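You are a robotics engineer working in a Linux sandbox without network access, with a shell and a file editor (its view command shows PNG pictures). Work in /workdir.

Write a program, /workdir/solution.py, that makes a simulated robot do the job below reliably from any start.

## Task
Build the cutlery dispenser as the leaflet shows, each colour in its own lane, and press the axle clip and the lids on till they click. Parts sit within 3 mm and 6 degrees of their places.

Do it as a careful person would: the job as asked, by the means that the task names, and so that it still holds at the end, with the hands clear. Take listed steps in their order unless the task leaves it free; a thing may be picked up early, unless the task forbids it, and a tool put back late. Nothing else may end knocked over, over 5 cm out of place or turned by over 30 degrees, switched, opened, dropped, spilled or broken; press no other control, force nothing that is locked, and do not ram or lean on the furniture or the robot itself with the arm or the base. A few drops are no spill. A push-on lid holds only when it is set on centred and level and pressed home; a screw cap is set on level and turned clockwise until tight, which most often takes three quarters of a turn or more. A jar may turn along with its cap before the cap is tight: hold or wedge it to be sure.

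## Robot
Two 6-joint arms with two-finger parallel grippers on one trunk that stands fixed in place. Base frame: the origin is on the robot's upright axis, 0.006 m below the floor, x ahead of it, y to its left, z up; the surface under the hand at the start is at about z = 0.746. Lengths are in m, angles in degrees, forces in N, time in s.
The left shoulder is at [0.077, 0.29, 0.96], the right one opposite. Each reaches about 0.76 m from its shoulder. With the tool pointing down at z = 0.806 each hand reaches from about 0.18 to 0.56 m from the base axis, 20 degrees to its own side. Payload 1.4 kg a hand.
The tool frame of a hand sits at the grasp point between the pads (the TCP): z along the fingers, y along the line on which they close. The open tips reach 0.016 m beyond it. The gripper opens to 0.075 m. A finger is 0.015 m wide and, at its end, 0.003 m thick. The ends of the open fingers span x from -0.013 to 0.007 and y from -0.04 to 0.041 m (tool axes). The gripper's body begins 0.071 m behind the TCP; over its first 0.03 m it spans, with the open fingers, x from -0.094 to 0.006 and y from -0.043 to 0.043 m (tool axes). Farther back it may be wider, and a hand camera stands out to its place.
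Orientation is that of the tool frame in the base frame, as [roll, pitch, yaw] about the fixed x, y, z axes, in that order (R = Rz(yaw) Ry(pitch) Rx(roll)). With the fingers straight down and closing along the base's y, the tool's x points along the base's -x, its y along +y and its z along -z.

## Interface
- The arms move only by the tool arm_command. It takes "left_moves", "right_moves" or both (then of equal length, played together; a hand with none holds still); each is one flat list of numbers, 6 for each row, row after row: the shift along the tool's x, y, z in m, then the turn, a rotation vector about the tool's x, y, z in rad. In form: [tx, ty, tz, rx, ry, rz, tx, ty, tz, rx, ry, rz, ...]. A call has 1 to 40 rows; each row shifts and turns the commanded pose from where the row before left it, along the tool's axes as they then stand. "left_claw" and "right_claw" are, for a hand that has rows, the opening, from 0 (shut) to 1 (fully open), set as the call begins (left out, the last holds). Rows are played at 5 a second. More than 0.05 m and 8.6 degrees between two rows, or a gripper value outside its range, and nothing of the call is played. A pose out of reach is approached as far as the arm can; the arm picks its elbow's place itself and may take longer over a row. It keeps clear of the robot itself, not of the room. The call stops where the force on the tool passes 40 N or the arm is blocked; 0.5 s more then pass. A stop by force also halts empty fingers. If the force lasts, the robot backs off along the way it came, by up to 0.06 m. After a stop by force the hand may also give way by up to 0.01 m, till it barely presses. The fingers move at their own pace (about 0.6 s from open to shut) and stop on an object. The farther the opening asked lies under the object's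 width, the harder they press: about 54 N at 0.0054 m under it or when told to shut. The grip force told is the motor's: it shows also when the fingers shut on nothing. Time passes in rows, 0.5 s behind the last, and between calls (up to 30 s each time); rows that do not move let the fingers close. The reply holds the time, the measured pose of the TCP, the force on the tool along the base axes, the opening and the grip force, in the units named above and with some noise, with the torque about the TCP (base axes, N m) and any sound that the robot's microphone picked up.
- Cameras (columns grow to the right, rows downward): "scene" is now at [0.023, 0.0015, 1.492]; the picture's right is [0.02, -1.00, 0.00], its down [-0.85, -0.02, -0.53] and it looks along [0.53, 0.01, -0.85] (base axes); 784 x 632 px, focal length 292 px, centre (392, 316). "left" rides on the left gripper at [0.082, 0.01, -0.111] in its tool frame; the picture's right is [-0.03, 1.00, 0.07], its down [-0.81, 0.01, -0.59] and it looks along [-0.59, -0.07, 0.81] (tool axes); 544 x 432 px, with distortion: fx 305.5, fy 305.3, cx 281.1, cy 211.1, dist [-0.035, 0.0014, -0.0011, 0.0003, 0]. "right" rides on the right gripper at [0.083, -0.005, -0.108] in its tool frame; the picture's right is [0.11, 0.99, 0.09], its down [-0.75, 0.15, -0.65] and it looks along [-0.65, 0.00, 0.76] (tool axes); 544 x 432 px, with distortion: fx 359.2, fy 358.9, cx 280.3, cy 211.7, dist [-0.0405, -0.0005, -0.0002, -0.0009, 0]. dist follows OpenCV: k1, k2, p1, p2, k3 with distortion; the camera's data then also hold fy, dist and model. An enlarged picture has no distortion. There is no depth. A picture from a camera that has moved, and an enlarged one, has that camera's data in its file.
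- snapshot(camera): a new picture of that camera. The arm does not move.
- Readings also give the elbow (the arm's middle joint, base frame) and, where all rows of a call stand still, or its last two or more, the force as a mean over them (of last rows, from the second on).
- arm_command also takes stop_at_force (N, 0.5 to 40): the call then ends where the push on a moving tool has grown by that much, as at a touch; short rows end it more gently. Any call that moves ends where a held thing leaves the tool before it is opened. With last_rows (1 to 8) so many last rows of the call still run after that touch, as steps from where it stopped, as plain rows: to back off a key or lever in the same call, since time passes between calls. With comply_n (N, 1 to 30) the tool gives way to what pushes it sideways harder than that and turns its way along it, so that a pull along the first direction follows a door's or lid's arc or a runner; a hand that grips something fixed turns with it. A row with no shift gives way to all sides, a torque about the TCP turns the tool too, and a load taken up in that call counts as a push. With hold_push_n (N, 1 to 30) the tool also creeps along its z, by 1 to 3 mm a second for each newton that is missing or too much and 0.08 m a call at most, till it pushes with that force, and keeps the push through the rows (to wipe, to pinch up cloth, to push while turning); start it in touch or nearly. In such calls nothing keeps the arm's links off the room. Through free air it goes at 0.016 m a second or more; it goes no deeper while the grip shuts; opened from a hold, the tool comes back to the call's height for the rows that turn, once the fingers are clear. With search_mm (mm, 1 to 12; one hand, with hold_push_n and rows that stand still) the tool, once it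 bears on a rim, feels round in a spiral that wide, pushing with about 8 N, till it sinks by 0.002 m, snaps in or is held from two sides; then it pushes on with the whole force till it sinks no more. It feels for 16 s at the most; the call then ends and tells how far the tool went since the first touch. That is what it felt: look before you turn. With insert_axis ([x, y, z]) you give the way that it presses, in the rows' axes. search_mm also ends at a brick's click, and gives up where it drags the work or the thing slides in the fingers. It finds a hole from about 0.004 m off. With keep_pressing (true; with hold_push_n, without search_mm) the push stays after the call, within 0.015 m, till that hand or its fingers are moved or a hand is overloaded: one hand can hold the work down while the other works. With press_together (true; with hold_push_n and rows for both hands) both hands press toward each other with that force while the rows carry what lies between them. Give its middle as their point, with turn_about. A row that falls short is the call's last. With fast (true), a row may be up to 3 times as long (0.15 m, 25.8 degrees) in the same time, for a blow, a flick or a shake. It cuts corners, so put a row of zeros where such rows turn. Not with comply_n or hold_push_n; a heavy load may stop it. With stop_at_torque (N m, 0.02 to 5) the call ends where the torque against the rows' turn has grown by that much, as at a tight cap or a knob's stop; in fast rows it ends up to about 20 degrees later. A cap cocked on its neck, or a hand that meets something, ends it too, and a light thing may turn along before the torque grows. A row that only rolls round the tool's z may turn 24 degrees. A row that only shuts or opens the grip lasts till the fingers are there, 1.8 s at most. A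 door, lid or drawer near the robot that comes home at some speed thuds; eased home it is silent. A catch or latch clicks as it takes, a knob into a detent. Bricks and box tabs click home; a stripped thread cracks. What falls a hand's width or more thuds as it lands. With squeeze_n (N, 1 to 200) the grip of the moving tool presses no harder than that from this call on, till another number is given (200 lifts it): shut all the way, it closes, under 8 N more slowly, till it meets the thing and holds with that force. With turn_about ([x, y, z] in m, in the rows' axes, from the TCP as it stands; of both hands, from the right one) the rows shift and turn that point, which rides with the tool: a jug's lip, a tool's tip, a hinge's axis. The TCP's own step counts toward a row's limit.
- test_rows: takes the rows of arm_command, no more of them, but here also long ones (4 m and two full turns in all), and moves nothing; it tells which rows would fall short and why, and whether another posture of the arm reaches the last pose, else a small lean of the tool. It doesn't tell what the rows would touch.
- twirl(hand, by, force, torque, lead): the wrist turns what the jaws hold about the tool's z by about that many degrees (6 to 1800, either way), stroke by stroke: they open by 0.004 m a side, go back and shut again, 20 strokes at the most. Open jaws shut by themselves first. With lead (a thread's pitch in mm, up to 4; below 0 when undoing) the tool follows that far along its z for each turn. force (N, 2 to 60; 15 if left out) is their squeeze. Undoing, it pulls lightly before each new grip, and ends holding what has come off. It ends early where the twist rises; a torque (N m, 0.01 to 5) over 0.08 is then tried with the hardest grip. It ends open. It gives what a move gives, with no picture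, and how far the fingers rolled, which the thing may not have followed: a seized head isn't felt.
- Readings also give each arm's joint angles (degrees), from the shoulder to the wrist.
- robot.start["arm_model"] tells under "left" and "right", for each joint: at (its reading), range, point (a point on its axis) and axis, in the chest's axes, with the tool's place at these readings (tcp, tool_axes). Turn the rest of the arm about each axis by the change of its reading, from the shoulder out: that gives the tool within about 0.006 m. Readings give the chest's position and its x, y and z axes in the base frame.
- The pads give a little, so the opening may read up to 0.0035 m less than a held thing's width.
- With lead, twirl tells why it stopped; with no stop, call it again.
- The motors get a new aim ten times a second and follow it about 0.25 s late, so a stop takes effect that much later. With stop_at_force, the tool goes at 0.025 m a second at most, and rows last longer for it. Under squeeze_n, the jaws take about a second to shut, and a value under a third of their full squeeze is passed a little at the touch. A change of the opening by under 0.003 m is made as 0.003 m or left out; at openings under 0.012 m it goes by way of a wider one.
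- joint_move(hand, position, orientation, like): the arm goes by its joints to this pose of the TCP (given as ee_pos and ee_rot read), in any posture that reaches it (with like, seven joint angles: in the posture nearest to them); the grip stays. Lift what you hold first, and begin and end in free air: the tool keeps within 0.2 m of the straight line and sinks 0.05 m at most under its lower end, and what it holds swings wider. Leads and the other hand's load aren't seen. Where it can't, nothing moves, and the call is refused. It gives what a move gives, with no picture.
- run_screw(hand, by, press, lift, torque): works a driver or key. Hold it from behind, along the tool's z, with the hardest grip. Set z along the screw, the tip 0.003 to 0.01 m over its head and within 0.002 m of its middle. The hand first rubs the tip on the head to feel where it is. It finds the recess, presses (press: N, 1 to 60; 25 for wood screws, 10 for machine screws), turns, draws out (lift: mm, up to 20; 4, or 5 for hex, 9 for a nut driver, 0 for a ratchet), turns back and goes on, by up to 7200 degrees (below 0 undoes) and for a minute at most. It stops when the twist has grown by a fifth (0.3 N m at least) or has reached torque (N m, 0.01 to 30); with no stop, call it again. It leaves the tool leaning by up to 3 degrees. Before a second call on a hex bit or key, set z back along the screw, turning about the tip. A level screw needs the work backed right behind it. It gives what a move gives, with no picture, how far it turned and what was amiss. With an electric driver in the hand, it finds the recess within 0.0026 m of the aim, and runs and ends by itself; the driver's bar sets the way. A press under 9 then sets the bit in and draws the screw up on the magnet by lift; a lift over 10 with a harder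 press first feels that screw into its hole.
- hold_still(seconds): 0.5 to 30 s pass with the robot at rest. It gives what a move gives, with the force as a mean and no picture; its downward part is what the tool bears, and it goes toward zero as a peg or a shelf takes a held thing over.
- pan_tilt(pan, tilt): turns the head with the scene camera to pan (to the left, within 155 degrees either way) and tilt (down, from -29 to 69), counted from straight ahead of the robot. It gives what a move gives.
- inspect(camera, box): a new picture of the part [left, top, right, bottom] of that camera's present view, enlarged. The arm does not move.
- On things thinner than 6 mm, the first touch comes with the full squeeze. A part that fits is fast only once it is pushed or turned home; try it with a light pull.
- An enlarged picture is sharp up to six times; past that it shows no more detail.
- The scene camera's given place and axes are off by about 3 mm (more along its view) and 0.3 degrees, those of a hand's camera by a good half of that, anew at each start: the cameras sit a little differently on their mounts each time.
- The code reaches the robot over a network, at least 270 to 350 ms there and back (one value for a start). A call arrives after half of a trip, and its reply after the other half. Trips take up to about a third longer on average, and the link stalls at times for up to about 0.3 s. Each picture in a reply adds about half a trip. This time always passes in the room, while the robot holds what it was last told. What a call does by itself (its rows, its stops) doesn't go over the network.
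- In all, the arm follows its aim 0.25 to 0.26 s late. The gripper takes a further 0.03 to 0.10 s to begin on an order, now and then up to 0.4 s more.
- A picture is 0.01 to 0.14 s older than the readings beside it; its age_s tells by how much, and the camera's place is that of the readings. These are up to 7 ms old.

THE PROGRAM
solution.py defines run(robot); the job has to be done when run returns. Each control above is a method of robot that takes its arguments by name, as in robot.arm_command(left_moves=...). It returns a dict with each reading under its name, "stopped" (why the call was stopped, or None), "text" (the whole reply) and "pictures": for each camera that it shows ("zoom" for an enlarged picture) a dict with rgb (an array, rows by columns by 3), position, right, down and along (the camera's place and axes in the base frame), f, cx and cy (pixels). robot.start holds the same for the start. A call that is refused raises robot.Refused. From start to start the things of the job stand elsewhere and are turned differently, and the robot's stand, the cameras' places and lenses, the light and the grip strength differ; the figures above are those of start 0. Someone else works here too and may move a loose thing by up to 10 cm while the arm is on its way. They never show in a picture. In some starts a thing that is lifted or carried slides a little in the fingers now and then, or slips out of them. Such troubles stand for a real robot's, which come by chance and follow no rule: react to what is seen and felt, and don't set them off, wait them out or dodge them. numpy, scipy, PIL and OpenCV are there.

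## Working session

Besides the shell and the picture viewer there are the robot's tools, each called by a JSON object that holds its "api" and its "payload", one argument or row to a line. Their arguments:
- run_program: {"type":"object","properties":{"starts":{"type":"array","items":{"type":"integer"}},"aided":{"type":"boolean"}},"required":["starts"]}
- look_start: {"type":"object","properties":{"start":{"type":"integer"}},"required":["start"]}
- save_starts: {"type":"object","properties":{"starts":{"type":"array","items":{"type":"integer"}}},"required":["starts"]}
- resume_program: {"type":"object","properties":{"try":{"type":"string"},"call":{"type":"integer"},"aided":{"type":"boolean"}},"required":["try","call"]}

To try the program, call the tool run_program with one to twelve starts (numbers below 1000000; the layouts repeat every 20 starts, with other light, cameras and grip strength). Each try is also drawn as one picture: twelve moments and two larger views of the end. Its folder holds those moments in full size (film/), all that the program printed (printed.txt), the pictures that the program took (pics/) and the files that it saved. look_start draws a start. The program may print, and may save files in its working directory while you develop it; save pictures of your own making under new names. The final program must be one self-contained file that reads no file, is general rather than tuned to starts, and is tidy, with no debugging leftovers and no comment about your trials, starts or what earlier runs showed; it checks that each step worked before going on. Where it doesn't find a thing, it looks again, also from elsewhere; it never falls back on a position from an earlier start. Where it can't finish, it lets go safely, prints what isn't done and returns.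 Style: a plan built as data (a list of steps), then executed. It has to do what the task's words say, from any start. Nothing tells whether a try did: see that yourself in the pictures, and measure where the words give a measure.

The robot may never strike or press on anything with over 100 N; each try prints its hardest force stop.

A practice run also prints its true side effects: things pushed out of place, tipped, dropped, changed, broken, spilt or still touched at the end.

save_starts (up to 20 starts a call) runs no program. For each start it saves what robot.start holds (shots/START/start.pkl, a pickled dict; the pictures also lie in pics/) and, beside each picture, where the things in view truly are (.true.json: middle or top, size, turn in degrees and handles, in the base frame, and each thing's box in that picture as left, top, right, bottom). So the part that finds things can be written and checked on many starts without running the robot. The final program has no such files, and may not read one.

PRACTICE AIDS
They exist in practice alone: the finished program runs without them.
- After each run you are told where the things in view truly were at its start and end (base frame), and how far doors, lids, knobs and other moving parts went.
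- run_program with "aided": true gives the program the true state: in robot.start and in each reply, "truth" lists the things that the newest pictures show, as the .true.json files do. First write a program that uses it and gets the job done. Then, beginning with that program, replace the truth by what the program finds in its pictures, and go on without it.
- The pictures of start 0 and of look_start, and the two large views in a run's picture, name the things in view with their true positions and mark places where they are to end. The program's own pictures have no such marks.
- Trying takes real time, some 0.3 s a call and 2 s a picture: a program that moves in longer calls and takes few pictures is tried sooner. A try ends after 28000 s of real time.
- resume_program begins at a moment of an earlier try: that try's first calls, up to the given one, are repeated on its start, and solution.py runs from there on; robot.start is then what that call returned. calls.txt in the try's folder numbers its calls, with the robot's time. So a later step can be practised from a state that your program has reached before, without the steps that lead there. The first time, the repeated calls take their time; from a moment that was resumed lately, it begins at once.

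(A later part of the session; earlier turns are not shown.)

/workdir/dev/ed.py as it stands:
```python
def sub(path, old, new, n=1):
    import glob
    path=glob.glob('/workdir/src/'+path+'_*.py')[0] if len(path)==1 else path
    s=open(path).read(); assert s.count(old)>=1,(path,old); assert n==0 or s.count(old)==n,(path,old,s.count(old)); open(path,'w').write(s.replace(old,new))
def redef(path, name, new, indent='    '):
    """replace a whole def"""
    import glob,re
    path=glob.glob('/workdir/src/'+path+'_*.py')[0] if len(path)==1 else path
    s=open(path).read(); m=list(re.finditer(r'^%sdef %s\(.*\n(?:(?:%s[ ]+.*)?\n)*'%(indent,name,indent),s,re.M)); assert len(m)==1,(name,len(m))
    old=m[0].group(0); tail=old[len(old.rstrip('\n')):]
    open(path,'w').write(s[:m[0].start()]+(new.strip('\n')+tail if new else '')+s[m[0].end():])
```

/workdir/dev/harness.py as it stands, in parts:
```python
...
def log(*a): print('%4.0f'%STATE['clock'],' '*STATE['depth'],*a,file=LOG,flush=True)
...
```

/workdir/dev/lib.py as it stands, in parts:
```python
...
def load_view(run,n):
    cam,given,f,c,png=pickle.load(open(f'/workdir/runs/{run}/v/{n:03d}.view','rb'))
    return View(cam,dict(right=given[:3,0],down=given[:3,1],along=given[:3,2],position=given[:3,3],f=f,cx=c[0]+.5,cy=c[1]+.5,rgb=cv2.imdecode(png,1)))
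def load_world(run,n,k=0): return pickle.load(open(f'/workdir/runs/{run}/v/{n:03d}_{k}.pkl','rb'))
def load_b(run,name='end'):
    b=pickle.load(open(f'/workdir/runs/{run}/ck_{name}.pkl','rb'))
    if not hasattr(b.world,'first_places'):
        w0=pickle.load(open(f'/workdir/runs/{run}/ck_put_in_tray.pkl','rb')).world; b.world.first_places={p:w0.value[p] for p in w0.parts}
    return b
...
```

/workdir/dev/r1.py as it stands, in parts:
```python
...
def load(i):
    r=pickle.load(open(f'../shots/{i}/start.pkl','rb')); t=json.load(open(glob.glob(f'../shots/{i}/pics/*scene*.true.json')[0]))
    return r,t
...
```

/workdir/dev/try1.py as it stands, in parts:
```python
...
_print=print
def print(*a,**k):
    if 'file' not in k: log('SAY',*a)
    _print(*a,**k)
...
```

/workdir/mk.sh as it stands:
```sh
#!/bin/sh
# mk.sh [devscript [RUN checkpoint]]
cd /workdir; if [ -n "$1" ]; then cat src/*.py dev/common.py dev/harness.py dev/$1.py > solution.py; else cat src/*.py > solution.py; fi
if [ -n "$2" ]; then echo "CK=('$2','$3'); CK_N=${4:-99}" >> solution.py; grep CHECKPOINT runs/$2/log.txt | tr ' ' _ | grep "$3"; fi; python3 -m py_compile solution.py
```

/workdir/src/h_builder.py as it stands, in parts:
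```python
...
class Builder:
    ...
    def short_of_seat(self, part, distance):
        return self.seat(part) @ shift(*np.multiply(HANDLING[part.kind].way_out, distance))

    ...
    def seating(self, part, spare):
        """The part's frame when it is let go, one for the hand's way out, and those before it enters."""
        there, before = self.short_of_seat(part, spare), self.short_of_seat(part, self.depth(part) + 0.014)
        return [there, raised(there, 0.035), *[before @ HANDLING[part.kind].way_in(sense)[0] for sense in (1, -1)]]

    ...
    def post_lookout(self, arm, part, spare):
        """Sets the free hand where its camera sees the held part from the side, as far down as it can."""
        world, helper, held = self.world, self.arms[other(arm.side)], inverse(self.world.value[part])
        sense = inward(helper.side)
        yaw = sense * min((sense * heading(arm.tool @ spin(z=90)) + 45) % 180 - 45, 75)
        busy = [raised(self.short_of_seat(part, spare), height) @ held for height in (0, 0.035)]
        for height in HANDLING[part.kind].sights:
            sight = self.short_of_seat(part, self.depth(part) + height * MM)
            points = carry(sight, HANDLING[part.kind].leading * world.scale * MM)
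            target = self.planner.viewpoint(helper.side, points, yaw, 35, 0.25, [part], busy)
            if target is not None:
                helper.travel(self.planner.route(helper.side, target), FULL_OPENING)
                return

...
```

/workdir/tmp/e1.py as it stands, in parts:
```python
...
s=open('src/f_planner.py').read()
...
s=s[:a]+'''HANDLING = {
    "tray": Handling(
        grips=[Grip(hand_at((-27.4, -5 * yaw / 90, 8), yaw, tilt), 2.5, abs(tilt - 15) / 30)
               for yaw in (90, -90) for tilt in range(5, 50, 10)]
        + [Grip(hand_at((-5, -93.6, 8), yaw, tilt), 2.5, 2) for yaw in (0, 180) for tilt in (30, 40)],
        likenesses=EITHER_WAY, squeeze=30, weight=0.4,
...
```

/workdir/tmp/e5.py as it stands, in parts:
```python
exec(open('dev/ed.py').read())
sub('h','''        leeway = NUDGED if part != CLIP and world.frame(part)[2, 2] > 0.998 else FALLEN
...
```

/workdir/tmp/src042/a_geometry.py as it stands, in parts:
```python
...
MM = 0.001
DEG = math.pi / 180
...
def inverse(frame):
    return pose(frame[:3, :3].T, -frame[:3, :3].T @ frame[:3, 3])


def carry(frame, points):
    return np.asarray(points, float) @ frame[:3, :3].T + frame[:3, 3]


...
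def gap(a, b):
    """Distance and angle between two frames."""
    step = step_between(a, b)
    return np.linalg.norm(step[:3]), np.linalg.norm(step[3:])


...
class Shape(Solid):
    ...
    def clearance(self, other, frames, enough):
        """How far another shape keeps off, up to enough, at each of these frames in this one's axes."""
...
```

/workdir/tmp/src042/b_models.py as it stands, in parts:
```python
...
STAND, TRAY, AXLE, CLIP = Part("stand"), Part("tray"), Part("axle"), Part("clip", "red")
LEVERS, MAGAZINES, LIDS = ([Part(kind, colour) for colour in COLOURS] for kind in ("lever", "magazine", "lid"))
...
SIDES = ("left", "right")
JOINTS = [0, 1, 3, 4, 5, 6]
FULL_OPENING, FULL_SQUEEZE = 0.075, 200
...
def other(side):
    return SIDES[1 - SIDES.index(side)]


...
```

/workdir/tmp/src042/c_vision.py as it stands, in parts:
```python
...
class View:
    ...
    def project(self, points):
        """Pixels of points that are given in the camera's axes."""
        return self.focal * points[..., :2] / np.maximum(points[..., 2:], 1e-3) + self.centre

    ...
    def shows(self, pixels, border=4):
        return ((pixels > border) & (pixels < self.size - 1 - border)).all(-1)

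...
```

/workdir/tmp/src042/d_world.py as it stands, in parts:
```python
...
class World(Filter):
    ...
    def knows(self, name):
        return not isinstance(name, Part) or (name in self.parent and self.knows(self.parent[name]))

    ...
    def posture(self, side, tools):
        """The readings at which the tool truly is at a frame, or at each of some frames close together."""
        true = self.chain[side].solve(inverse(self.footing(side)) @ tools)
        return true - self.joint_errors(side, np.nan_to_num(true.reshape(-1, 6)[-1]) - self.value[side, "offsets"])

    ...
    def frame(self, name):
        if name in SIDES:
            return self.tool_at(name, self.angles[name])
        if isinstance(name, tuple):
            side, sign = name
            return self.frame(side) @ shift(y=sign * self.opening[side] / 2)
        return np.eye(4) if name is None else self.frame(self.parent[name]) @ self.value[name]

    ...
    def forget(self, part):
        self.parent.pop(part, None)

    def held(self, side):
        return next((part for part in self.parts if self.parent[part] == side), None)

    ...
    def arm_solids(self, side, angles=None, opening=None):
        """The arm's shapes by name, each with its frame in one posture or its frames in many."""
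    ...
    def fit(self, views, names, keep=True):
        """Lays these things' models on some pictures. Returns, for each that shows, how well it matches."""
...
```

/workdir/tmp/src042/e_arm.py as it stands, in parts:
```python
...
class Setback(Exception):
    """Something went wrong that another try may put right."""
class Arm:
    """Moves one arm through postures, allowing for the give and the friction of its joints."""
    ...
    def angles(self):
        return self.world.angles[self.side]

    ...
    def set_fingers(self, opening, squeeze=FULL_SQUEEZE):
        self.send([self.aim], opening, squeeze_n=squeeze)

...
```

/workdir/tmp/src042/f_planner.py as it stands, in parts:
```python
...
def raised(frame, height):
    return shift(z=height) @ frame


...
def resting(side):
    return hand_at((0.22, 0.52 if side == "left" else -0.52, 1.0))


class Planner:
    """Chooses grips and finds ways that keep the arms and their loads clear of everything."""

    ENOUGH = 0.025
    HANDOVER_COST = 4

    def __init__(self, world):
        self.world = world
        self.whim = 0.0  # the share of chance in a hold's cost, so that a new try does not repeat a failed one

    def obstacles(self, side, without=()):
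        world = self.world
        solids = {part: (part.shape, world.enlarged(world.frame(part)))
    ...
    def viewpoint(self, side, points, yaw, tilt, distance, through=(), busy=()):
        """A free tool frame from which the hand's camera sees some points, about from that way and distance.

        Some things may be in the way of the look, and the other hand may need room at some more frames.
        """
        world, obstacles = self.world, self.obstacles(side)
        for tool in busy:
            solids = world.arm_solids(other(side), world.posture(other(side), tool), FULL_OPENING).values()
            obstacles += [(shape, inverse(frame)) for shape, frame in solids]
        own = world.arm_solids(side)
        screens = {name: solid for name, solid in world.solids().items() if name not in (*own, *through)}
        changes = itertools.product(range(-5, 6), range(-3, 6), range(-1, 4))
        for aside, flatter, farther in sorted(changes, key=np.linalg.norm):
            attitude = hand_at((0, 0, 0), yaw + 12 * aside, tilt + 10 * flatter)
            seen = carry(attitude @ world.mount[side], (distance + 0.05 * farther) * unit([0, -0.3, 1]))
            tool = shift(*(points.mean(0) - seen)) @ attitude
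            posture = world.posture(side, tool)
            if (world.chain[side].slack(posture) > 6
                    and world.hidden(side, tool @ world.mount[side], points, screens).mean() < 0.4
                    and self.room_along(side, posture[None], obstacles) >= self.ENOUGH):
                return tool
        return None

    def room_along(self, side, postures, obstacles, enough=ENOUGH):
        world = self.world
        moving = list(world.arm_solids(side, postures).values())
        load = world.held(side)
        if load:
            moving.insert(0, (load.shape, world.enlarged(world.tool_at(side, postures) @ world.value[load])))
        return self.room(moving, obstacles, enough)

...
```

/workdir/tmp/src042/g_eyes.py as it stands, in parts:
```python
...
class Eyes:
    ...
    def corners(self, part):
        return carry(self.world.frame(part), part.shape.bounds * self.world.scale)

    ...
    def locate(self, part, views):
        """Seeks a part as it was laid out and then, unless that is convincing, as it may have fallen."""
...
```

```bash
cd /workdir && grep -l 'meet the other' runs/*/log.txt; cat > dev/aa.py <<'E'
exec(open('/workdir/dev/lib.py').read())
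out=[]
for d in sorted(glob.glob('runs/04[012]*'))+['runs/037_start92']:
    run=os.path.basename(d); w=load_b(run).world; M=pickle.load(open(d+'/moves.pkl','rb')); q={}; best={}
    for i,m in enumerate(M):
        q[m[0]]=m[5]
        if len(q)<2 or m[1]: continue
        A,B=(w.arm_solids(s,q[s]) for s in SIDES)
        c=min((float(sa.clearance(sb,(inverse(fa)@fb)[None],.08)[0]),str(na)[-12:],str(nb)[-12:]) for na,(sa,fa) in A.items() for nb,(sb,fb) in B.items())
        k=tuple(q[other(m[0])].round(2))
        best[k]=min(best.get(k,(9,)),(round(c[0]*1000),*c[1:],run[-3:],i))
    out+=best.values()
for o in sorted(out)[:22]: print(o)
print([o for o in sorted(out) if o[3] in('115','t92')][:6])
E
python3 dev/aa.py
```

```text
runs/014_start22/log.txt
runs/037_start92/log.txt
runs/042_start115/log.txt
(4, ", 'limb', 3)", "ht', 'palm')", '107', 273)
(8, "('left', -1)", ", 'limb', 3)", '136', 330)
(8, 'left camera', "('right', 1)", '106', 227)
(9,)
(9,)
(9,)
(9,)
(9,)
(9,)
(9,)
(9,)
(9,)
(9,)
(9,)
(9,)
(9,)
(9,)
(9,)
(9,)
(9,)
(9,)
(9,)Traceback (most recent call last):
  File "/workdir/dev/aa.py", line 14, in <module>
    print([o for o in sorted(out) if o[3] in('115','t92')][:6])
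                                     ~^^^
IndexError: tuple index out of range
```

```bash
cd /workdir && sed -i 's/(9,))/(999,))/' dev/aa.py && python3 dev/aa.py; grep -h 'meet the other' runs/*/log.txt | cut -c1-200; ./lg 042_start115 1003 1003 | grep -m1 'fit #'
```

```text
(4, ", 'limb', 3)", "ht', 'palm')", '107', 273)
(8, "('left', -1)", ", 'limb', 3)", '136', 330)
(8, 'left camera', "('right', 1)", '106', 227)
(11, ", 'limb', 3)", "ht', 'palm')", '111', 241)
(12, ", 'limb', 2)", "ht', 'palm')", '115', 277)
(13, ", 'limb', 3)", "ht', 'palm')", '114', 263)
(14, "('left', -1)", "ht', 'palm')", '107', 228)
(14, ", 'limb', 2)", "ht', 'palm')", '115', 269)
(14, ", 'limb', 3)", "ht', 'palm')", '110', 76)
(14, "ft', 'palm')", ", 'limb', 3)", '114', 175)
(15, ", 'limb', 3)", "ht', 'palm')", '100', 51)
(16, "('left', -1)", "ht', 'palm')", '128', 240)
(16, ", 'limb', 3)", "ht', 'palm')", '118', 198)
(16, ", 'limb', 3)", "ht', 'palm')", '130', 72)
(17, "('left', -1)", "ht', 'palm')", '111', 180)
(17, ", 'limb', 3)", ", 'limb', 2)", '101', 154)
(17, ", 'limb', 3)", ", 'limb', 2)", '136', 133)
(17, ", 'limb', 3)", "ht', 'palm')", '107', 100)
(17, ", 'limb', 3)", "ht', 'palm')", '111', 68)
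(17, "ft', 'palm')", ", 'limb', 3)", '114', 292)
(18, ", 'limb', 3)", ", 'limb', 2)", 't92', 17)
(18, ", 'limb', 3)", ", 'limb', 2)", 't92', 137)
[(12, ", 'limb', 2)", "ht', 'palm')", '115', 277), (14, ", 'limb', 2)", "ht', 'palm')", '115', 269), (18, ", 'limb', 3)", ", 'limb', 2)", 't92', 17), (18, ", 'limb', 3)", ", 'limb', 2)", 't92', 137), (20, ", 'limb', 2)", "ht', 'palm')", 't92', 246), (23, "('left', -1)", ", 'limb', 2)", 't92', 16)]
   0  ('hh', 0.05, 30) left hand would fall short: row 23, 24, 25, 26, 27, 28, 29, 30, 31, 32, 33, 34, 35, 36, 37, 38 (row 23: the arm would meet the other arm; short by 0.004 m and 0.0 degrees; no cl
   0  ('hh', 0.006, 30) left hand would fall short: row 23, 24, 25, 26, 27, 28, 29, 30, 31, 32, 33, 34, 35, 36, 37, 38 (row 23: the arm would meet the other arm; short by 0.004 m and 0.0 degrees; no c
 116      TEXT ['left hand out of reach, approached as far as the arm can: row 20 (row 20: the arm would meet the other arm; short by 0.014 m and 2.0 degrees)'] None
1013     TEXT ['left hand out of reach, approached as far as the arm can: row 2 (row 2: the arm would meet the other arm; short by 0.014 m and 2.0 degrees)'] None
1003 fit #206 stand 0.82 (s0.84/84 r0.80/156) d0.0 a0.0, orange ma 0.74, blue maga 0.68
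```

```bash
cd /workdir && cat > tmp/e6.py <<'E'
exec(open('dev/ed.py').read())
sub('f','''        world, obstacles = self.world, self.obstacles(side)
        for tool in busy:
            solids = world.arm_solids(other(side), world.posture(other(side), tool), FULL_OPENING).values()
            obstacles += [(shape, inverse(frame)) for shape, frame in solids]''',
'''        world, obstacles, other_arm = self.world, self.obstacles(side), []
        for tool in busy:
            solids = world.arm_solids(other(side), world.posture(other(side), tool), FULL_OPENING).values()
            other_arm += [(shape, inverse(frame)) for shape, frame in solids]''')
sub('f','''                    and self.room_along(side, posture[None], obstacles) >= self.ENOUGH):''','''                    and self.room_along(side, posture[None], obstacles) >= self.ENOUGH
                    and self.room_along(side, posture[None], other_arm, self.ELBOW_ROOM) >= self.ELBOW_ROOM):''')
sub('f','''    ENOUGH = 0.025
''','''    ENOUGH, ELBOW_ROOM = 0.025, 0.036
''')
sub('h','''        busy = [raised(self.short_of_seat(part, spare), height) @ held for height in (0, 0.035)]''','''        busy = [frame @ held for frame in self.seating(part, spare)]''')
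E
python3 tmp/e6.py; cat > dev/lk.py <<'E'
exec(open('/workdir/dev/lib.py').read())
import re
_v=Planner.viewpoint; R=[]
def v(s,*a): r=_v(s,*a); R.append(r); return r
Planner.viewpoint=v; Arm.travel=lambda *a,**k:None; Planner.route=lambda *a:None
for d in sorted(glob.glob('runs/04[012]*'))[::2]:
    run=os.path.basename(d); b=load_b(run); L=open(d+'/log.txt').read(); o=[]
    for m in re.finditer(r'post_lookout (\w+) ([a-z ]+) ([\d.]+)\n(?:.*\n)*?.*fit #(\d+)',L):
        _,w=load_world(run,int(m[4])); b.world=b.planner.world=w
        for a in b.arms.values(): a.world=w
        p=w.held(m[1]); R.clear(); b.post_lookout(b.arms[m[1]],p,float(m[3]))
        was=w.frame(other(m[1]))
        if R[-1] is None: o.append(p.kind[:3]+':NONE'+('(was too)' if gap(was,resting(other(m[1])))[0]<.05 else ''))
        else:
            dd,a=gap(was,R[-1])
            if dd>.02 or len(R)>1: o.append('%s:%d/%.0fmm/%.0f'%(p.kind[:3],len(R),dd/MM,a/DEG))
    print(run,*o,flush=True)
E
time python3 dev/lk.py
```

```text
040_start100 tra:1/86mm/15 lev:1/48mm/1 lev:1/59mm/12 axl:1/31mm/12 cli:2/4mm/1 mag:1/27mm/10 mag:2/2mm/1 lid:1/37mm/10
040_start103 tra:1/67mm/16 lev:1/38mm/10 axl:1/50mm/1 mag:2/3mm/1 mag:2/199mm/52 lid:1/68mm/16 lid:1/48mm/1 lid:1/67mm/16
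040_start107 tra:1/51mm/0 lev:1/61mm/15 lev:1/54mm/10 lev:1/57mm/12 axl:1/29mm/12 mag:1/48mm/1 mag:2/4mm/1 mag:2/35mm/10 lid:1/40mm/16 lid:1/52mm/16
040_start118 lev:1/58mm/12 lev:1/65mm/16 axl:1/60mm/12 cli:2/49mm/1 mag:1/29mm/10 mag:1/52mm/10 mag:1/49mm/10 lid:1/68mm/16 lid:1/67mm/15
041_start101 tra:1/45mm/11 lev:1/51mm/1 axl:1/50mm/0 cli:2/40mm/11 mag:3/236mm/49 mag:1/49mm/9 lid:1/51mm/1 lid:1/48mm/1
041_start106 tra:1/47mm/10 lev:1/39mm/10 axl:1/56mm/10 cli:1/39mm/10 mag:1/49mm/0 lid:1/48mm/1 lid:1/36mm/10
041_start109 tra:1/62mm/10 lev:1/54mm/10 lev:1/50mm/1 axl:1/28mm/12 cli:2/58mm/10 mag:1/25mm/11 mag:2/4mm/1 mag:2/3mm/1
041_start111 tra:1/51mm/1 lev:1/68mm/15 lev:1/58mm/12 axl:1/27mm/12 mag:1/47mm/1 mag:2/3mm/0 mag:2/37mm/10 lid:1/47mm/1
042_start113 tra:1/35mm/12 lev:1/48mm/1 lev:1/35mm/10 axl:1/43mm/16 cli:2/48mm/1 mag:1/47mm/10 mag:1/47mm/10 lid:1/47mm/1 lid:1/47mm/1 lid:1/49mm/0
042_start115 tra:1/51mm/0 lev:1/38mm/10 lev:1/54mm/10 axl:1/37mm/10 mag:1/55mm/9 mag:1/45mm/10 lid:1/47mm/1 lid:1/50mm/1
042_start121 tra:1/48mm/10 lev:1/37mm/10 axl:1/26mm/10 cli:2/5mm/1 mag:1/48mm/1 mag:2/51mm/1 lid:1/50mm/0 lid:1/49mm/1
042_start130 tra:1/34mm/12 lev:1/50mm/1 lev:1/62mm/12 axl:1/29mm/13 cli:2/5mm/1 mag:2/5mm/0 mag:2/2mm/0
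real	0m22.148s
user	0m22.013s
sys	0m0.108s
```

```bash
cd /workdir && cp tmp/src042/f_planner.py tmp/src042/h_builder.py src/ && cat > tmp/e7.py <<'E'
exec(open('dev/ed.py').read())
sub('f','''        changes = itertools.product(range(-5, 6), range(-3, 6), range(-1, 4))
''','''        margin = self.ENOUGH + min(0.006 * self.whim, 0.015)
        changes = itertools.product(range(-5, 6), range(-3, 6), range(-1, 4))
''')
sub('f','''self.room_along(side, posture[None], obstacles) >= self.ENOUGH):''','''self.room_along(side, posture[None], obstacles, margin) >= margin):''')
sub('f','''self.whim = 0.0  # the share of chance in a hold's cost, so that a new try does not repeat a failed one''','''self.whim = 0.0  # how far choices stray from the best, so that a new try does not repeat a failed one''')
E
python3 tmp/e7.py; diff -r src tmp/src042; ./mk.sh try1; cat dev/fall.py; ls dev
```

```text
diff -r src/f_planner.py tmp/src042/f_planner.py
165c165
<         self.whim = 0.0  # how far choices stray from the best, so that a new try does not repeat a failed one
---
>         self.whim = 0.0  # the share of chance in a hold's cost, so that a new try does not repeat a failed one
330d329
<         margin = self.ENOUGH + min(0.006 * self.whim, 0.015)
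339c338
<                     and self.room_along(side, posture[None], obstacles, margin) >= margin):
---
>                     and self.room_along(side, posture[None], obstacles) >= self.ENOUGH):
# fall.py kind face N : plan chains for a fallen part
exec(open('/workdir/dev/lib.py').read())
import glob,os,time
from multiprocessing import Pool
kind=sys.argv[1]; face=eval(sys.argv[2]); runs=[os.path.basename(d) for d in sorted(glob.glob('runs/03[347]*')) if 'is built' in open(d+'/log.txt').read()]
def nm(h): return '%s%d/%.0f%s(%.0f)'%(h.side[0],h.grip.width,math.degrees(math.acos(np.clip(-h.grip.corner[2,2],-1,1))),'m' if h.grip.cost==6 else '',h.cost)
def one(i):
    rng=np.random.default_rng(i); run=runs[i%len(runs)]
    p=next(p for p in KIT if p.kind==kind and p.colour in('orange','plain','red'))
    b=load_b(run,{'clip':'snap_on_clip','axle':'thread_axle','lid':'press_on_orange_lid','tray':'put_in_tray'}.get(kind,'put_in_orange_'+kind)); w,pl=b.world,b.planner; pl.whim=0
    for s in SIDES: w.angles[s]=w.posture(s,resting(s))
    a,z=w.frame(p)[:3,3].copy(),b.seat(p)[:3,3]; obs=pl.obstacles('left',[p,*w.arm_solids('right')]); spare=.56*b.depth(p)*(p==AXLE)
    for _ in range(300):
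        c=a+(z-a)*rng.uniform(0,.6)+rng.normal(0,.025,3)
        F=shift(c[0],c[1],w.frame('table')[2,3]+.008-carry(face,p.shape.corners*w.scale)[:,2].min())@spin(z=rng.uniform(0,360) if p.shape.radius<.05 else heading(w.frame(p))+rng.normal(0,12))@face
        if pl.room([(p.shape,w.enlarged(F)[None])],obs,floor=0)>.002: break
    else: return run[-2:]+' no room'
    w.place(p,F,FOUND); o=run[-2:]+' (%.2f %.2f %4.0f) '%(*F[:2,3],np.degrees(np.arctan2(F[1,2],F[0,2]))); t=time.time()
    for tol in (9,10,99,99):
        takes,puts=pl.takes(p),pl.holds(p,b.seating(p,spare))
        if not takes: return o+'NO TAKE '+max((why(b,s,p,g,[w.frame(p)@l]) for s in SIDES for g in HANDLING[kind].any_grips for l in HANDLING[kind].likenesses[:2] if (w.frame(p)@l@g.corner)[2,2]<-.5),key=lambda t:-99 if t=='far' or '[-' in t[:8] else float(t.split('[(')[1].split(',')[0]),default='')
        r=pl.relay(p,takes,[x for x in puts if x.cost<puts[0].cost+tol])
        if r: return o+' '.join(map(nm,r[0]))+' ok %.0fs'%(time.time()-t)
        try: take,F=pl.stopover(p,takes,puts,FACES[kind])
        except Setback: return o+'NO STOP '+' '.join(map(nm,takes[:6]))+' %d'%len(list(pl.clearings(p,FACES[kind])))
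        w.place(p,F,FOUND); o+=nm(take)+'>%.0f '%F[2,2]
    return o+'LOOP'
with Pool(2) as P: print(*P.map(one,range(int(sys.argv[3]))),sep='\n')
F.json
aa.py
am.py
am2.py
am3.py
as.py
ax.py
ba.pkl
ba.py
ba2.py
base.py
bp.py
cl.py
clip1.py
common.py
crop.py
e1.py
e2.py
e3.py
e4.py
e5.py
ed.py
en.py
fall.py
fing.py
fr.py
fr2.py
fric.py
harness.py
hue.py
keep.py
lib.py
lk.py
mg.py
mont.py
mv.py
mv2.py
p4.py
pk.py
pnp.pkl
pr.py
probe.py
r1.py
r2.py
rep.py
s1.py
shapes.py
si.py
sis.py
sp.py
t1.py
t2.py
try1.py
unused.py
v1.py
v2.py
ws.py
x.py
x2.py
x3.py
```

```bash
cd /workdir && cat > dev/hs.py <<'E'
exec(open('/workdir/dev/lib.py').read())
for run in ('042_start113','042_start121'):
    b=load_b(run)
    for n in range(14,36):
        if not os.path.exists(f'runs/{run}/v/{n:03d}_1.pkl'): continue
        v=load_view(run,n)
        if v.camera=='scene': continue
        names,w=load_world(run,n,1)
        if w.first_places: continue
        sc=w.fit([v],w.parts); b.world=b.eyes.world=w; o=[]
        for p in list(sc):
            if v.shows(v.project(carry(inverse(w.frame(v.camera+' camera')),b.eyes.corners(p)))).mean()<.9 or p==STAND: continue
            keep=pickle.dumps((w.value,w.covariance,w.parent)); was=b.eyes.corners(p).mean(0); w.forget(p); t=time.time(); b.eyes.locate(p,[v])
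            o.append('%s %s'%(p,'%.0f'%(np.linalg.norm(b.eyes.corners(p).mean(0)-was)/MM) if w.knows(p) else 'NO'))
            w.value,w.covariance,w.parent=pickle.loads(keep)
        for p in (AXLE,CLIP,TRAY,LEVERS[0],LIDS[1],MAGAZINES[2]):
            if p not in sc:
                keep=pickle.dumps((w.value,w.covariance,w.parent)); w.forget(p); b.eyes.locate(p,[v])
                if w.knows(p): o.append('FALSE %s'%p)
                w.value,w.covariance,w.parent=pickle.loads(keep)
        print(run[-3:],n,v.camera,o,flush=True)
E
time python3 dev/hs.py
cat > dev/drop.py <<'E'

DROPS={('042_start113','put_in_tray'):7,('042_start114','thread_axle'):7,('042_start117','snap_on_clip'):6,('042_start128','put_in_blue_magazine'):7,
('042_start121','put_in_blue_magazine'):9,('042_start136','put_in_orange_magazine'):5,('042_start130','thread_axle'):5,('042_start115','snap_on_clip'):9,('042_start128','press_on_green_lid'):8}
_run2=run; _travel=Arm.travel; _follow2=Arm.follow
def follow2(s,postures,opening=None,thrust=None):
    if STATE.get('drop') and s.world.held(s.side) and len(postures)>10:
        n=STATE.pop('drop'); _follow2(s,postures[:n]); s.set_fingers(s.opening+.02); raise Setback('TEST DROP')
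    _follow2(s,postures,opening,thrust)
Arm.follow=follow2
def run(robot):
    global CK,CK_N
    def off(k):
        w=pickle.load(open('/workdir/runs/%s/ck_%s.pkl'%k,'rb')).world
        return sum(np.abs(w.angles[s]-np.radians(robot.start[s+'_joint angles'])[JOINTS]).sum() for s in SIDES)
    def off(k): return abs(robot.start['clock']-float([l for l in open('/workdir/runs/%s/log.txt'%k[0]) if 'CHECKPOINT' in l and k[1] in l.replace(' ','_')][0].split()[0]))
    CK=min(DROPS,key=off); CK_N=1; STATE['drop']=DROPS[CK]; _print(CK,off(CK)); _run2(robot)
E
for k in 113:put_in_tray 114:thread_axle 117:snap_on_clip 128:put_in_blue_magazine 121:put_in_blue_magazine 136:put_in_orange_magazine 130:thread_axle 115:snap_on_clip 128:press_on_green_lid; do echo ${k%:*} $(grep CHECKPOINT runs/042_start${k%:*}/log.txt | tr -s ' ' _ | grep ${k#*:}); done; sed -n '28,34p' runs/042_start113/calls.txt | cut -c1-100
```

```text
113 19 left ['green lid 2', 'blue lid 2']
113 20 left ['green lid 2', 'orange lid 1', 'blue lid 2', 'tray 1', 'axle NO', 'clip 1']
113 21 left ['orange magazine 0', 'FALSE axle']
121 20 left ['orange lid 2', 'blue lid 2', 'FALSE tray']
121 21 left ['green lid 125', 'orange lid 409', 'blue lid 2', 'tray 2', 'axle NO', 'clip 1']
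121 22 left []
113 _67_CHECKPOINT_put_in_tray_call_34
114 _398_CHECKPOINT_thread_axle_call_206
117 _575_CHECKPOINT_snap_on_clip_call_336
128 _704_CHECKPOINT_put_in_blue_magazine_call_388
121 _668_CHECKPOINT_put_in_blue_magazine_call_375
136 _735_CHECKPOINT_put_in_orange_magazine_call_399
130 _403_CHECKPOINT_thread_axle_call_222
115 _604_CHECKPOINT_snap_on_clip_call_320
128 _964_CHECKPOINT_press_on_green_lid_call_525
28 52.0 s arm_command
29 57.9 s arm_command
30 58.3 s snapshot
31 61.4 s arm_command
32 61.8 s snapshot
33 66.7 s arm_command
34 67.1 s snapshot
real	0m50.328s
user	0m49.989s
sys	0m0.256s
```

```bash
cd /workdir && sed -i "s|o.append('FALSE %s'%p)|o.append('FALSE %s %.2f'%(p,w.credit(v,p)))|; s|'%.0f'%(np.linalg.norm(b.eyes.corners(p).mean(0)-was)/MM)|'%.0f %.2f'%(np.linalg.norm(b.eyes.corners(p).mean(0)-was)/MM,w.credit(v,p))|" dev/hs.py && python3 dev/hs.py; ./mk.sh try1; cat dev/drop.py >> solution.py
```

```text
113 19 left ['green lid 2 0.88', 'blue lid 2 0.87']
113 20 left ['green lid 2 0.88', 'orange lid 1 0.88', 'blue lid 1 0.88', 'tray 1 0.79', 'axle NO', 'clip 9 0.76']
113 21 left ['orange magazine 0 0.80', 'FALSE axle 0.51']
121 20 left ['orange lid 2 0.88', 'blue lid 2 0.85', 'FALSE tray 0.63']
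121 21 left ['green lid 125 0.59', 'orange lid 400 0.55', 'blue lid 2 0.87', 'tray 2 0.78', 'axle NO', 'clip 0 0.87']
121 22 left []
```

{"api": "resume_program", "payload": {
  "try": "042_start113",
  "call": 34
}}

```text
start 113: the program ran to its end; ended at 285 s after 97 calls; force stops 0; side effects: dispenser tray was dropped, not set down; picture: runs/043_start113/film.png
truly, at the start (base frame, m): dispenser stand middle [0.606, 0.053, 0.78], turned -92.0 degrees; catch tray middle [0.344, -0.208, 0.76], turned 91.0 degrees; green lever middle [0.389, 0.321, 0.765], turned -111.0 degrees; green magazine middle [0.541, 0.229, 0.804], turned -100.0 degrees; orange lever middle [0.377, 0.246, 0.765], turned -111.0 degrees; orange magazine middle [0.562, 0.295, 0.804], turned -108.0 degrees; blue lever middle [0.43, 0.4, 0.765], turned -89.0 degrees; blue magazine middle [0.571, 0.394, 0.804], turned -98.0 degrees; lever axle middle [0.41, -0.236, 0.766], turned -179.0 degrees; green magazine lid middle [0.549, -0.151, 0.757], turned 89.0 degrees; orange magazine lid middle [0.547, -0.327, 0.757], turned 84.0 degrees; blue magazine lid middle [0.545, -0.225, 0.757], turned 89.0 degrees; axle clip middle [0.33, -0.344, 0.77], turned 93.0 degrees; magazine board middle [0.506, 0.319, 0.748], turned -99.0 degrees; axle board middle [0.475, -0.235, 0.754], turned -89.0 degrees
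truly, at the end (base frame, m): 
('042_start113', 'put_in_tray') 0.09999999999999432
put in the tray: TEST DROP
put in the tray: no grip serves for the tray
put in the tray: no grip serves for the tray
put in the tray: no grip serves for the tray
put in the tray: no grip serves for the tray
put in the tray: no grip serves for the tray
```

{"api": "resume_program", "payload": {
  "try": "042_start114",
  "call": 206
}}

```text
start 114: the program ran to its end; ended at 979 s after 273 calls; force stops 0; side effects: dispenser axle was dropped, not set down; picture: runs/044_start114/film.png
truly, at the start (base frame, m): dispenser stand middle [0.528, -0.128, 0.788], turned -99.0 degrees; catch tray middle [0.375, -0.356, 0.767], turned 78.0 degrees; green lever middle [0.391, 0.256, 0.772], turned -112.0 degrees; green magazine middle [0.541, 0.177, 0.814], turned 82.0 degrees; orange lever middle [0.393, 0.184, 0.772], turned -107.0 degrees; orange magazine middle [0.55, 0.087, 0.814], turned -91.0 degrees; blue lever middle [0.387, 0.098, 0.772], turned -89.0 degrees; blue magazine middle [0.538, 0.253, 0.814], turned 73.0 degrees; lever axle middle [0.426, -0.392, 0.774], turned 171.0 degrees; green magazine lid middle [0.549, -0.42, 0.764], turned -101.0 degrees; orange magazine lid middle [0.587, -0.312, 0.764], turned 82.0 degrees; blue magazine lid middle [0.54, -0.512, 0.764], turned 80.0 degrees; axle clip middle [0.356, -0.474, 0.778], turned 71.0 degrees; axle board middle [0.494, -0.402, 0.761], turned -99.0 degrees; magazine board middle [0.493, 0.192, 0.754], turned -92.0 degrees
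truly, at the end (base frame, m): dispenser stand middle [0.528, -0.128, 0.788], turned -99.0 degrees; catch tray middle [0.405, -0.118, 0.766], turned 81.0 degrees; green lever middle [0.458, -0.055, 0.825], turned -100.0 degrees; green magazine middle [0.54, 0.176, 0.814], turned 83.0 degrees; orange lever middle [0.446, -0.125, 0.825], turned -100.0 degrees; orange magazine middle [0.55, 0.087, 0.814], turned -90.0 degrees; blue lever middle [0.435, -0.195, 0.825], turned -100.0 degrees; blue magazine middle [0.537, 0.253, 0.814], turned 74.0 degrees; lever axle middle [0.442, -0.398, 0.762], turned 172.0 degrees; green magazine lid middle [0.543, -0.416, 0.764], turned -100.0 degrees; orange magazine lid middle [0.588, -0.311, 0.764], turned 82.0 degrees; blue magazine lid middle [0.553, -0.512, 0.764], turned 80.0 degrees; axle clip middle [0.356, -0.474, 0.778], turned 71.0 degrees; axle board middle [0.494, -0.402, 0.761], turned -99.0 degrees
('042_start130', 'thread_axle') 4.199999999999989
thread the axle: TEST DROP
thread the axle: the stand is not to be seen
thread the axle: the stand is not to be seen
thread the axle: the stand is not to be seen
thread the axle: the fingers missed the axle
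thread the axle: the fingers missed the axle
```

{"api": "resume_program", "payload": {
  "try": "042_start128",
  "call": 388
}}

```text
start 128: the program ran to its end; ended at 825 s after 60 calls; force stops 0; side effects: none; picture: runs/045_start128/film.png
truly, at the start (base frame, m): dispenser stand middle [0.56, -0.012, 0.783], turned -96.0 degrees; catch tray middle [0.37, -0.242, 0.764], turned 87.0 degrees; green lever middle [0.41, 0.348, 0.771], turned -90.0 degrees; green magazine middle [0.591, 0.219, 0.807], turned 94.0 degrees; orange lever middle [0.432, 0.271, 0.771], turned -69.0 degrees; orange magazine middle [0.602, 0.388, 0.807], turned -69.0 degrees; blue lever middle [0.429, 0.184, 0.771], turned -79.0 degrees; blue magazine middle [0.605, 0.308, 0.807], turned -83.0 degrees; lever axle middle [0.43, -0.273, 0.77], turned 177.0 degrees; green magazine lid middle [0.564, -0.21, 0.761], turned 82.0 degrees; orange magazine lid middle [0.556, -0.362, 0.761], turned 86.0 degrees; blue magazine lid middle [0.542, -0.29, 0.761], turned -92.0 degrees; axle clip middle [0.358, -0.349, 0.773], turned 91.0 degrees; axle board middle [0.491, -0.276, 0.758], turned -93.0 degrees; magazine board middle [0.534, 0.297, 0.754], turned -84.0 degrees
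truly, at the end (base frame, m): dispenser stand middle [0.56, -0.012, 0.783], turned -96.0 degrees; catch tray middle [0.451, -0.01, 0.763], turned -96.0 degrees; green lever middle [0.495, 0.049, 0.816], turned -96.0 degrees; green magazine middle [0.596, 0.218, 0.807], turned 94.0 degrees; orange lever middle [0.488, -0.013, 0.816], turned -96.0 degrees; orange magazine middle [0.604, 0.387, 0.807], turned -68.0 degrees; blue lever middle [0.482, -0.076, 0.816], turned -97.0 degrees; blue magazine middle [0.606, -0.09, 0.852], turned -96.0 degrees; lever axle middle [0.504, -0.015, 0.807], turned 174.0 degrees; green magazine lid middle [0.565, -0.21, 0.761], turned 82.0 degrees; orange magazine lid middle [0.557, -0.362, 0.761], turned 86.0 degrees; blue magazine lid middle [0.543, -0.29, 0.761], turned -92.0 degrees; axle clip middle [0.515, 0.089, 0.819], turned 84.0 degrees; axle board middle [0.492, -0.276, 0.758], turned -93.0 degrees; cutlery dispenser leaflet middle [0.892, 0.032, 0.877], turned -88.0 degrees; magazine board middle [0.538, 0.296, 0.754], turned -83.0 degrees
('042_start128', 'put_in_blue_magazine') 0.39999999999997726
put in the blue magazine: TEST DROP
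```

```bash
cd /workdir && ls && wc -l src/*.py && cat mk.sh && cat dev/drop.py && ls -d */ && diff -r src tmp/src042 | head -30
```

```text
__pycache__
dev
lg
mk.sh
pics
runs
shots
solution.py
src
st
start0
tmp
vp
vw
   229 src/a_geometry.py
   215 src/b_models.py
   360 src/c_vision.py
   350 src/d_world.py
   182 src/e_arm.py
   386 src/f_planner.py
   126 src/g_eyes.py
   581 src/h_builder.py
    63 src/i_plan.py
  2492 total
#!/bin/sh
# mk.sh [devscript [RUN checkpoint]]
cd /workdir; if [ -n "$1" ]; then cat src/*.py dev/common.py dev/harness.py dev/$1.py > solution.py; else cat src/*.py > solution.py; fi
if [ -n "$2" ]; then echo "CK=('$2','$3'); CK_N=${4:-99}" >> solution.py; grep CHECKPOINT runs/$2/log.txt | tr ' ' _ | grep "$3"; fi; python3 -m py_compile solution.py

DROPS={('042_start113','put_in_tray'):7,('042_start114','thread_axle'):7,('042_start117','snap_on_clip'):6,('042_start128','put_in_blue_magazine'):7,
('042_start121','put_in_blue_magazine'):9,('042_start136','put_in_orange_magazine'):5,('042_start130','thread_axle'):5,('042_start115','snap_on_clip'):9,('042_start128','press_on_green_lid'):8}
_run2=run; _travel=Arm.travel; _follow2=Arm.follow
def follow2(s,postures,opening=None,thrust=None):
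    if STATE.get('drop') and s.world.held(s.side) and len(postures)>10:
        n=STATE.pop('drop'); _follow2(s,postures[:n]); s.set_fingers(s.opening+.02); raise Setback('TEST DROP')
    _follow2(s,postures,opening,thrust)
Arm.follow=follow2
def run(robot):
    global CK,CK_N
    def off(k):
        w=pickle.load(open('/workdir/runs/%s/ck_%s.pkl'%k,'rb')).world
        return sum(np.abs(w.angles[s]-np.radians(robot.start[s+'_joint angles'])[JOINTS]).sum() for s in SIDES)
    def off(k): return abs(robot.start['clock']-float([l for l in open('/workdir/runs/%s/log.txt'%k[0]) if 'CHECKPOINT' in l and k[1] in l.replace(' ','_')][0].split()[0]))
    CK=min(DROPS,key=off); CK_N=1; STATE['drop']=DROPS[CK]; _print(CK,off(CK)); _run2(robot)
__pycache__/
dev/
pics/
runs/
shots/
src/
start0/
tmp/
diff -r src/f_planner.py tmp/src042/f_planner.py
165c165
<         self.whim = 0.0  # how far choices stray from the best, so that a new try does not repeat a failed one
---
>         self.whim = 0.0  # the share of chance in a hold's cost, so that a new try does not repeat a failed one
330d329
<         margin = self.ENOUGH + min(0.006 * self.whim, 0.015)
339c338
<                     and self.room_along(side, posture[None], obstacles, margin) >= margin):
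---
>                     and self.room_along(side, posture[None], obstacles) >= self.ENOUGH):
```

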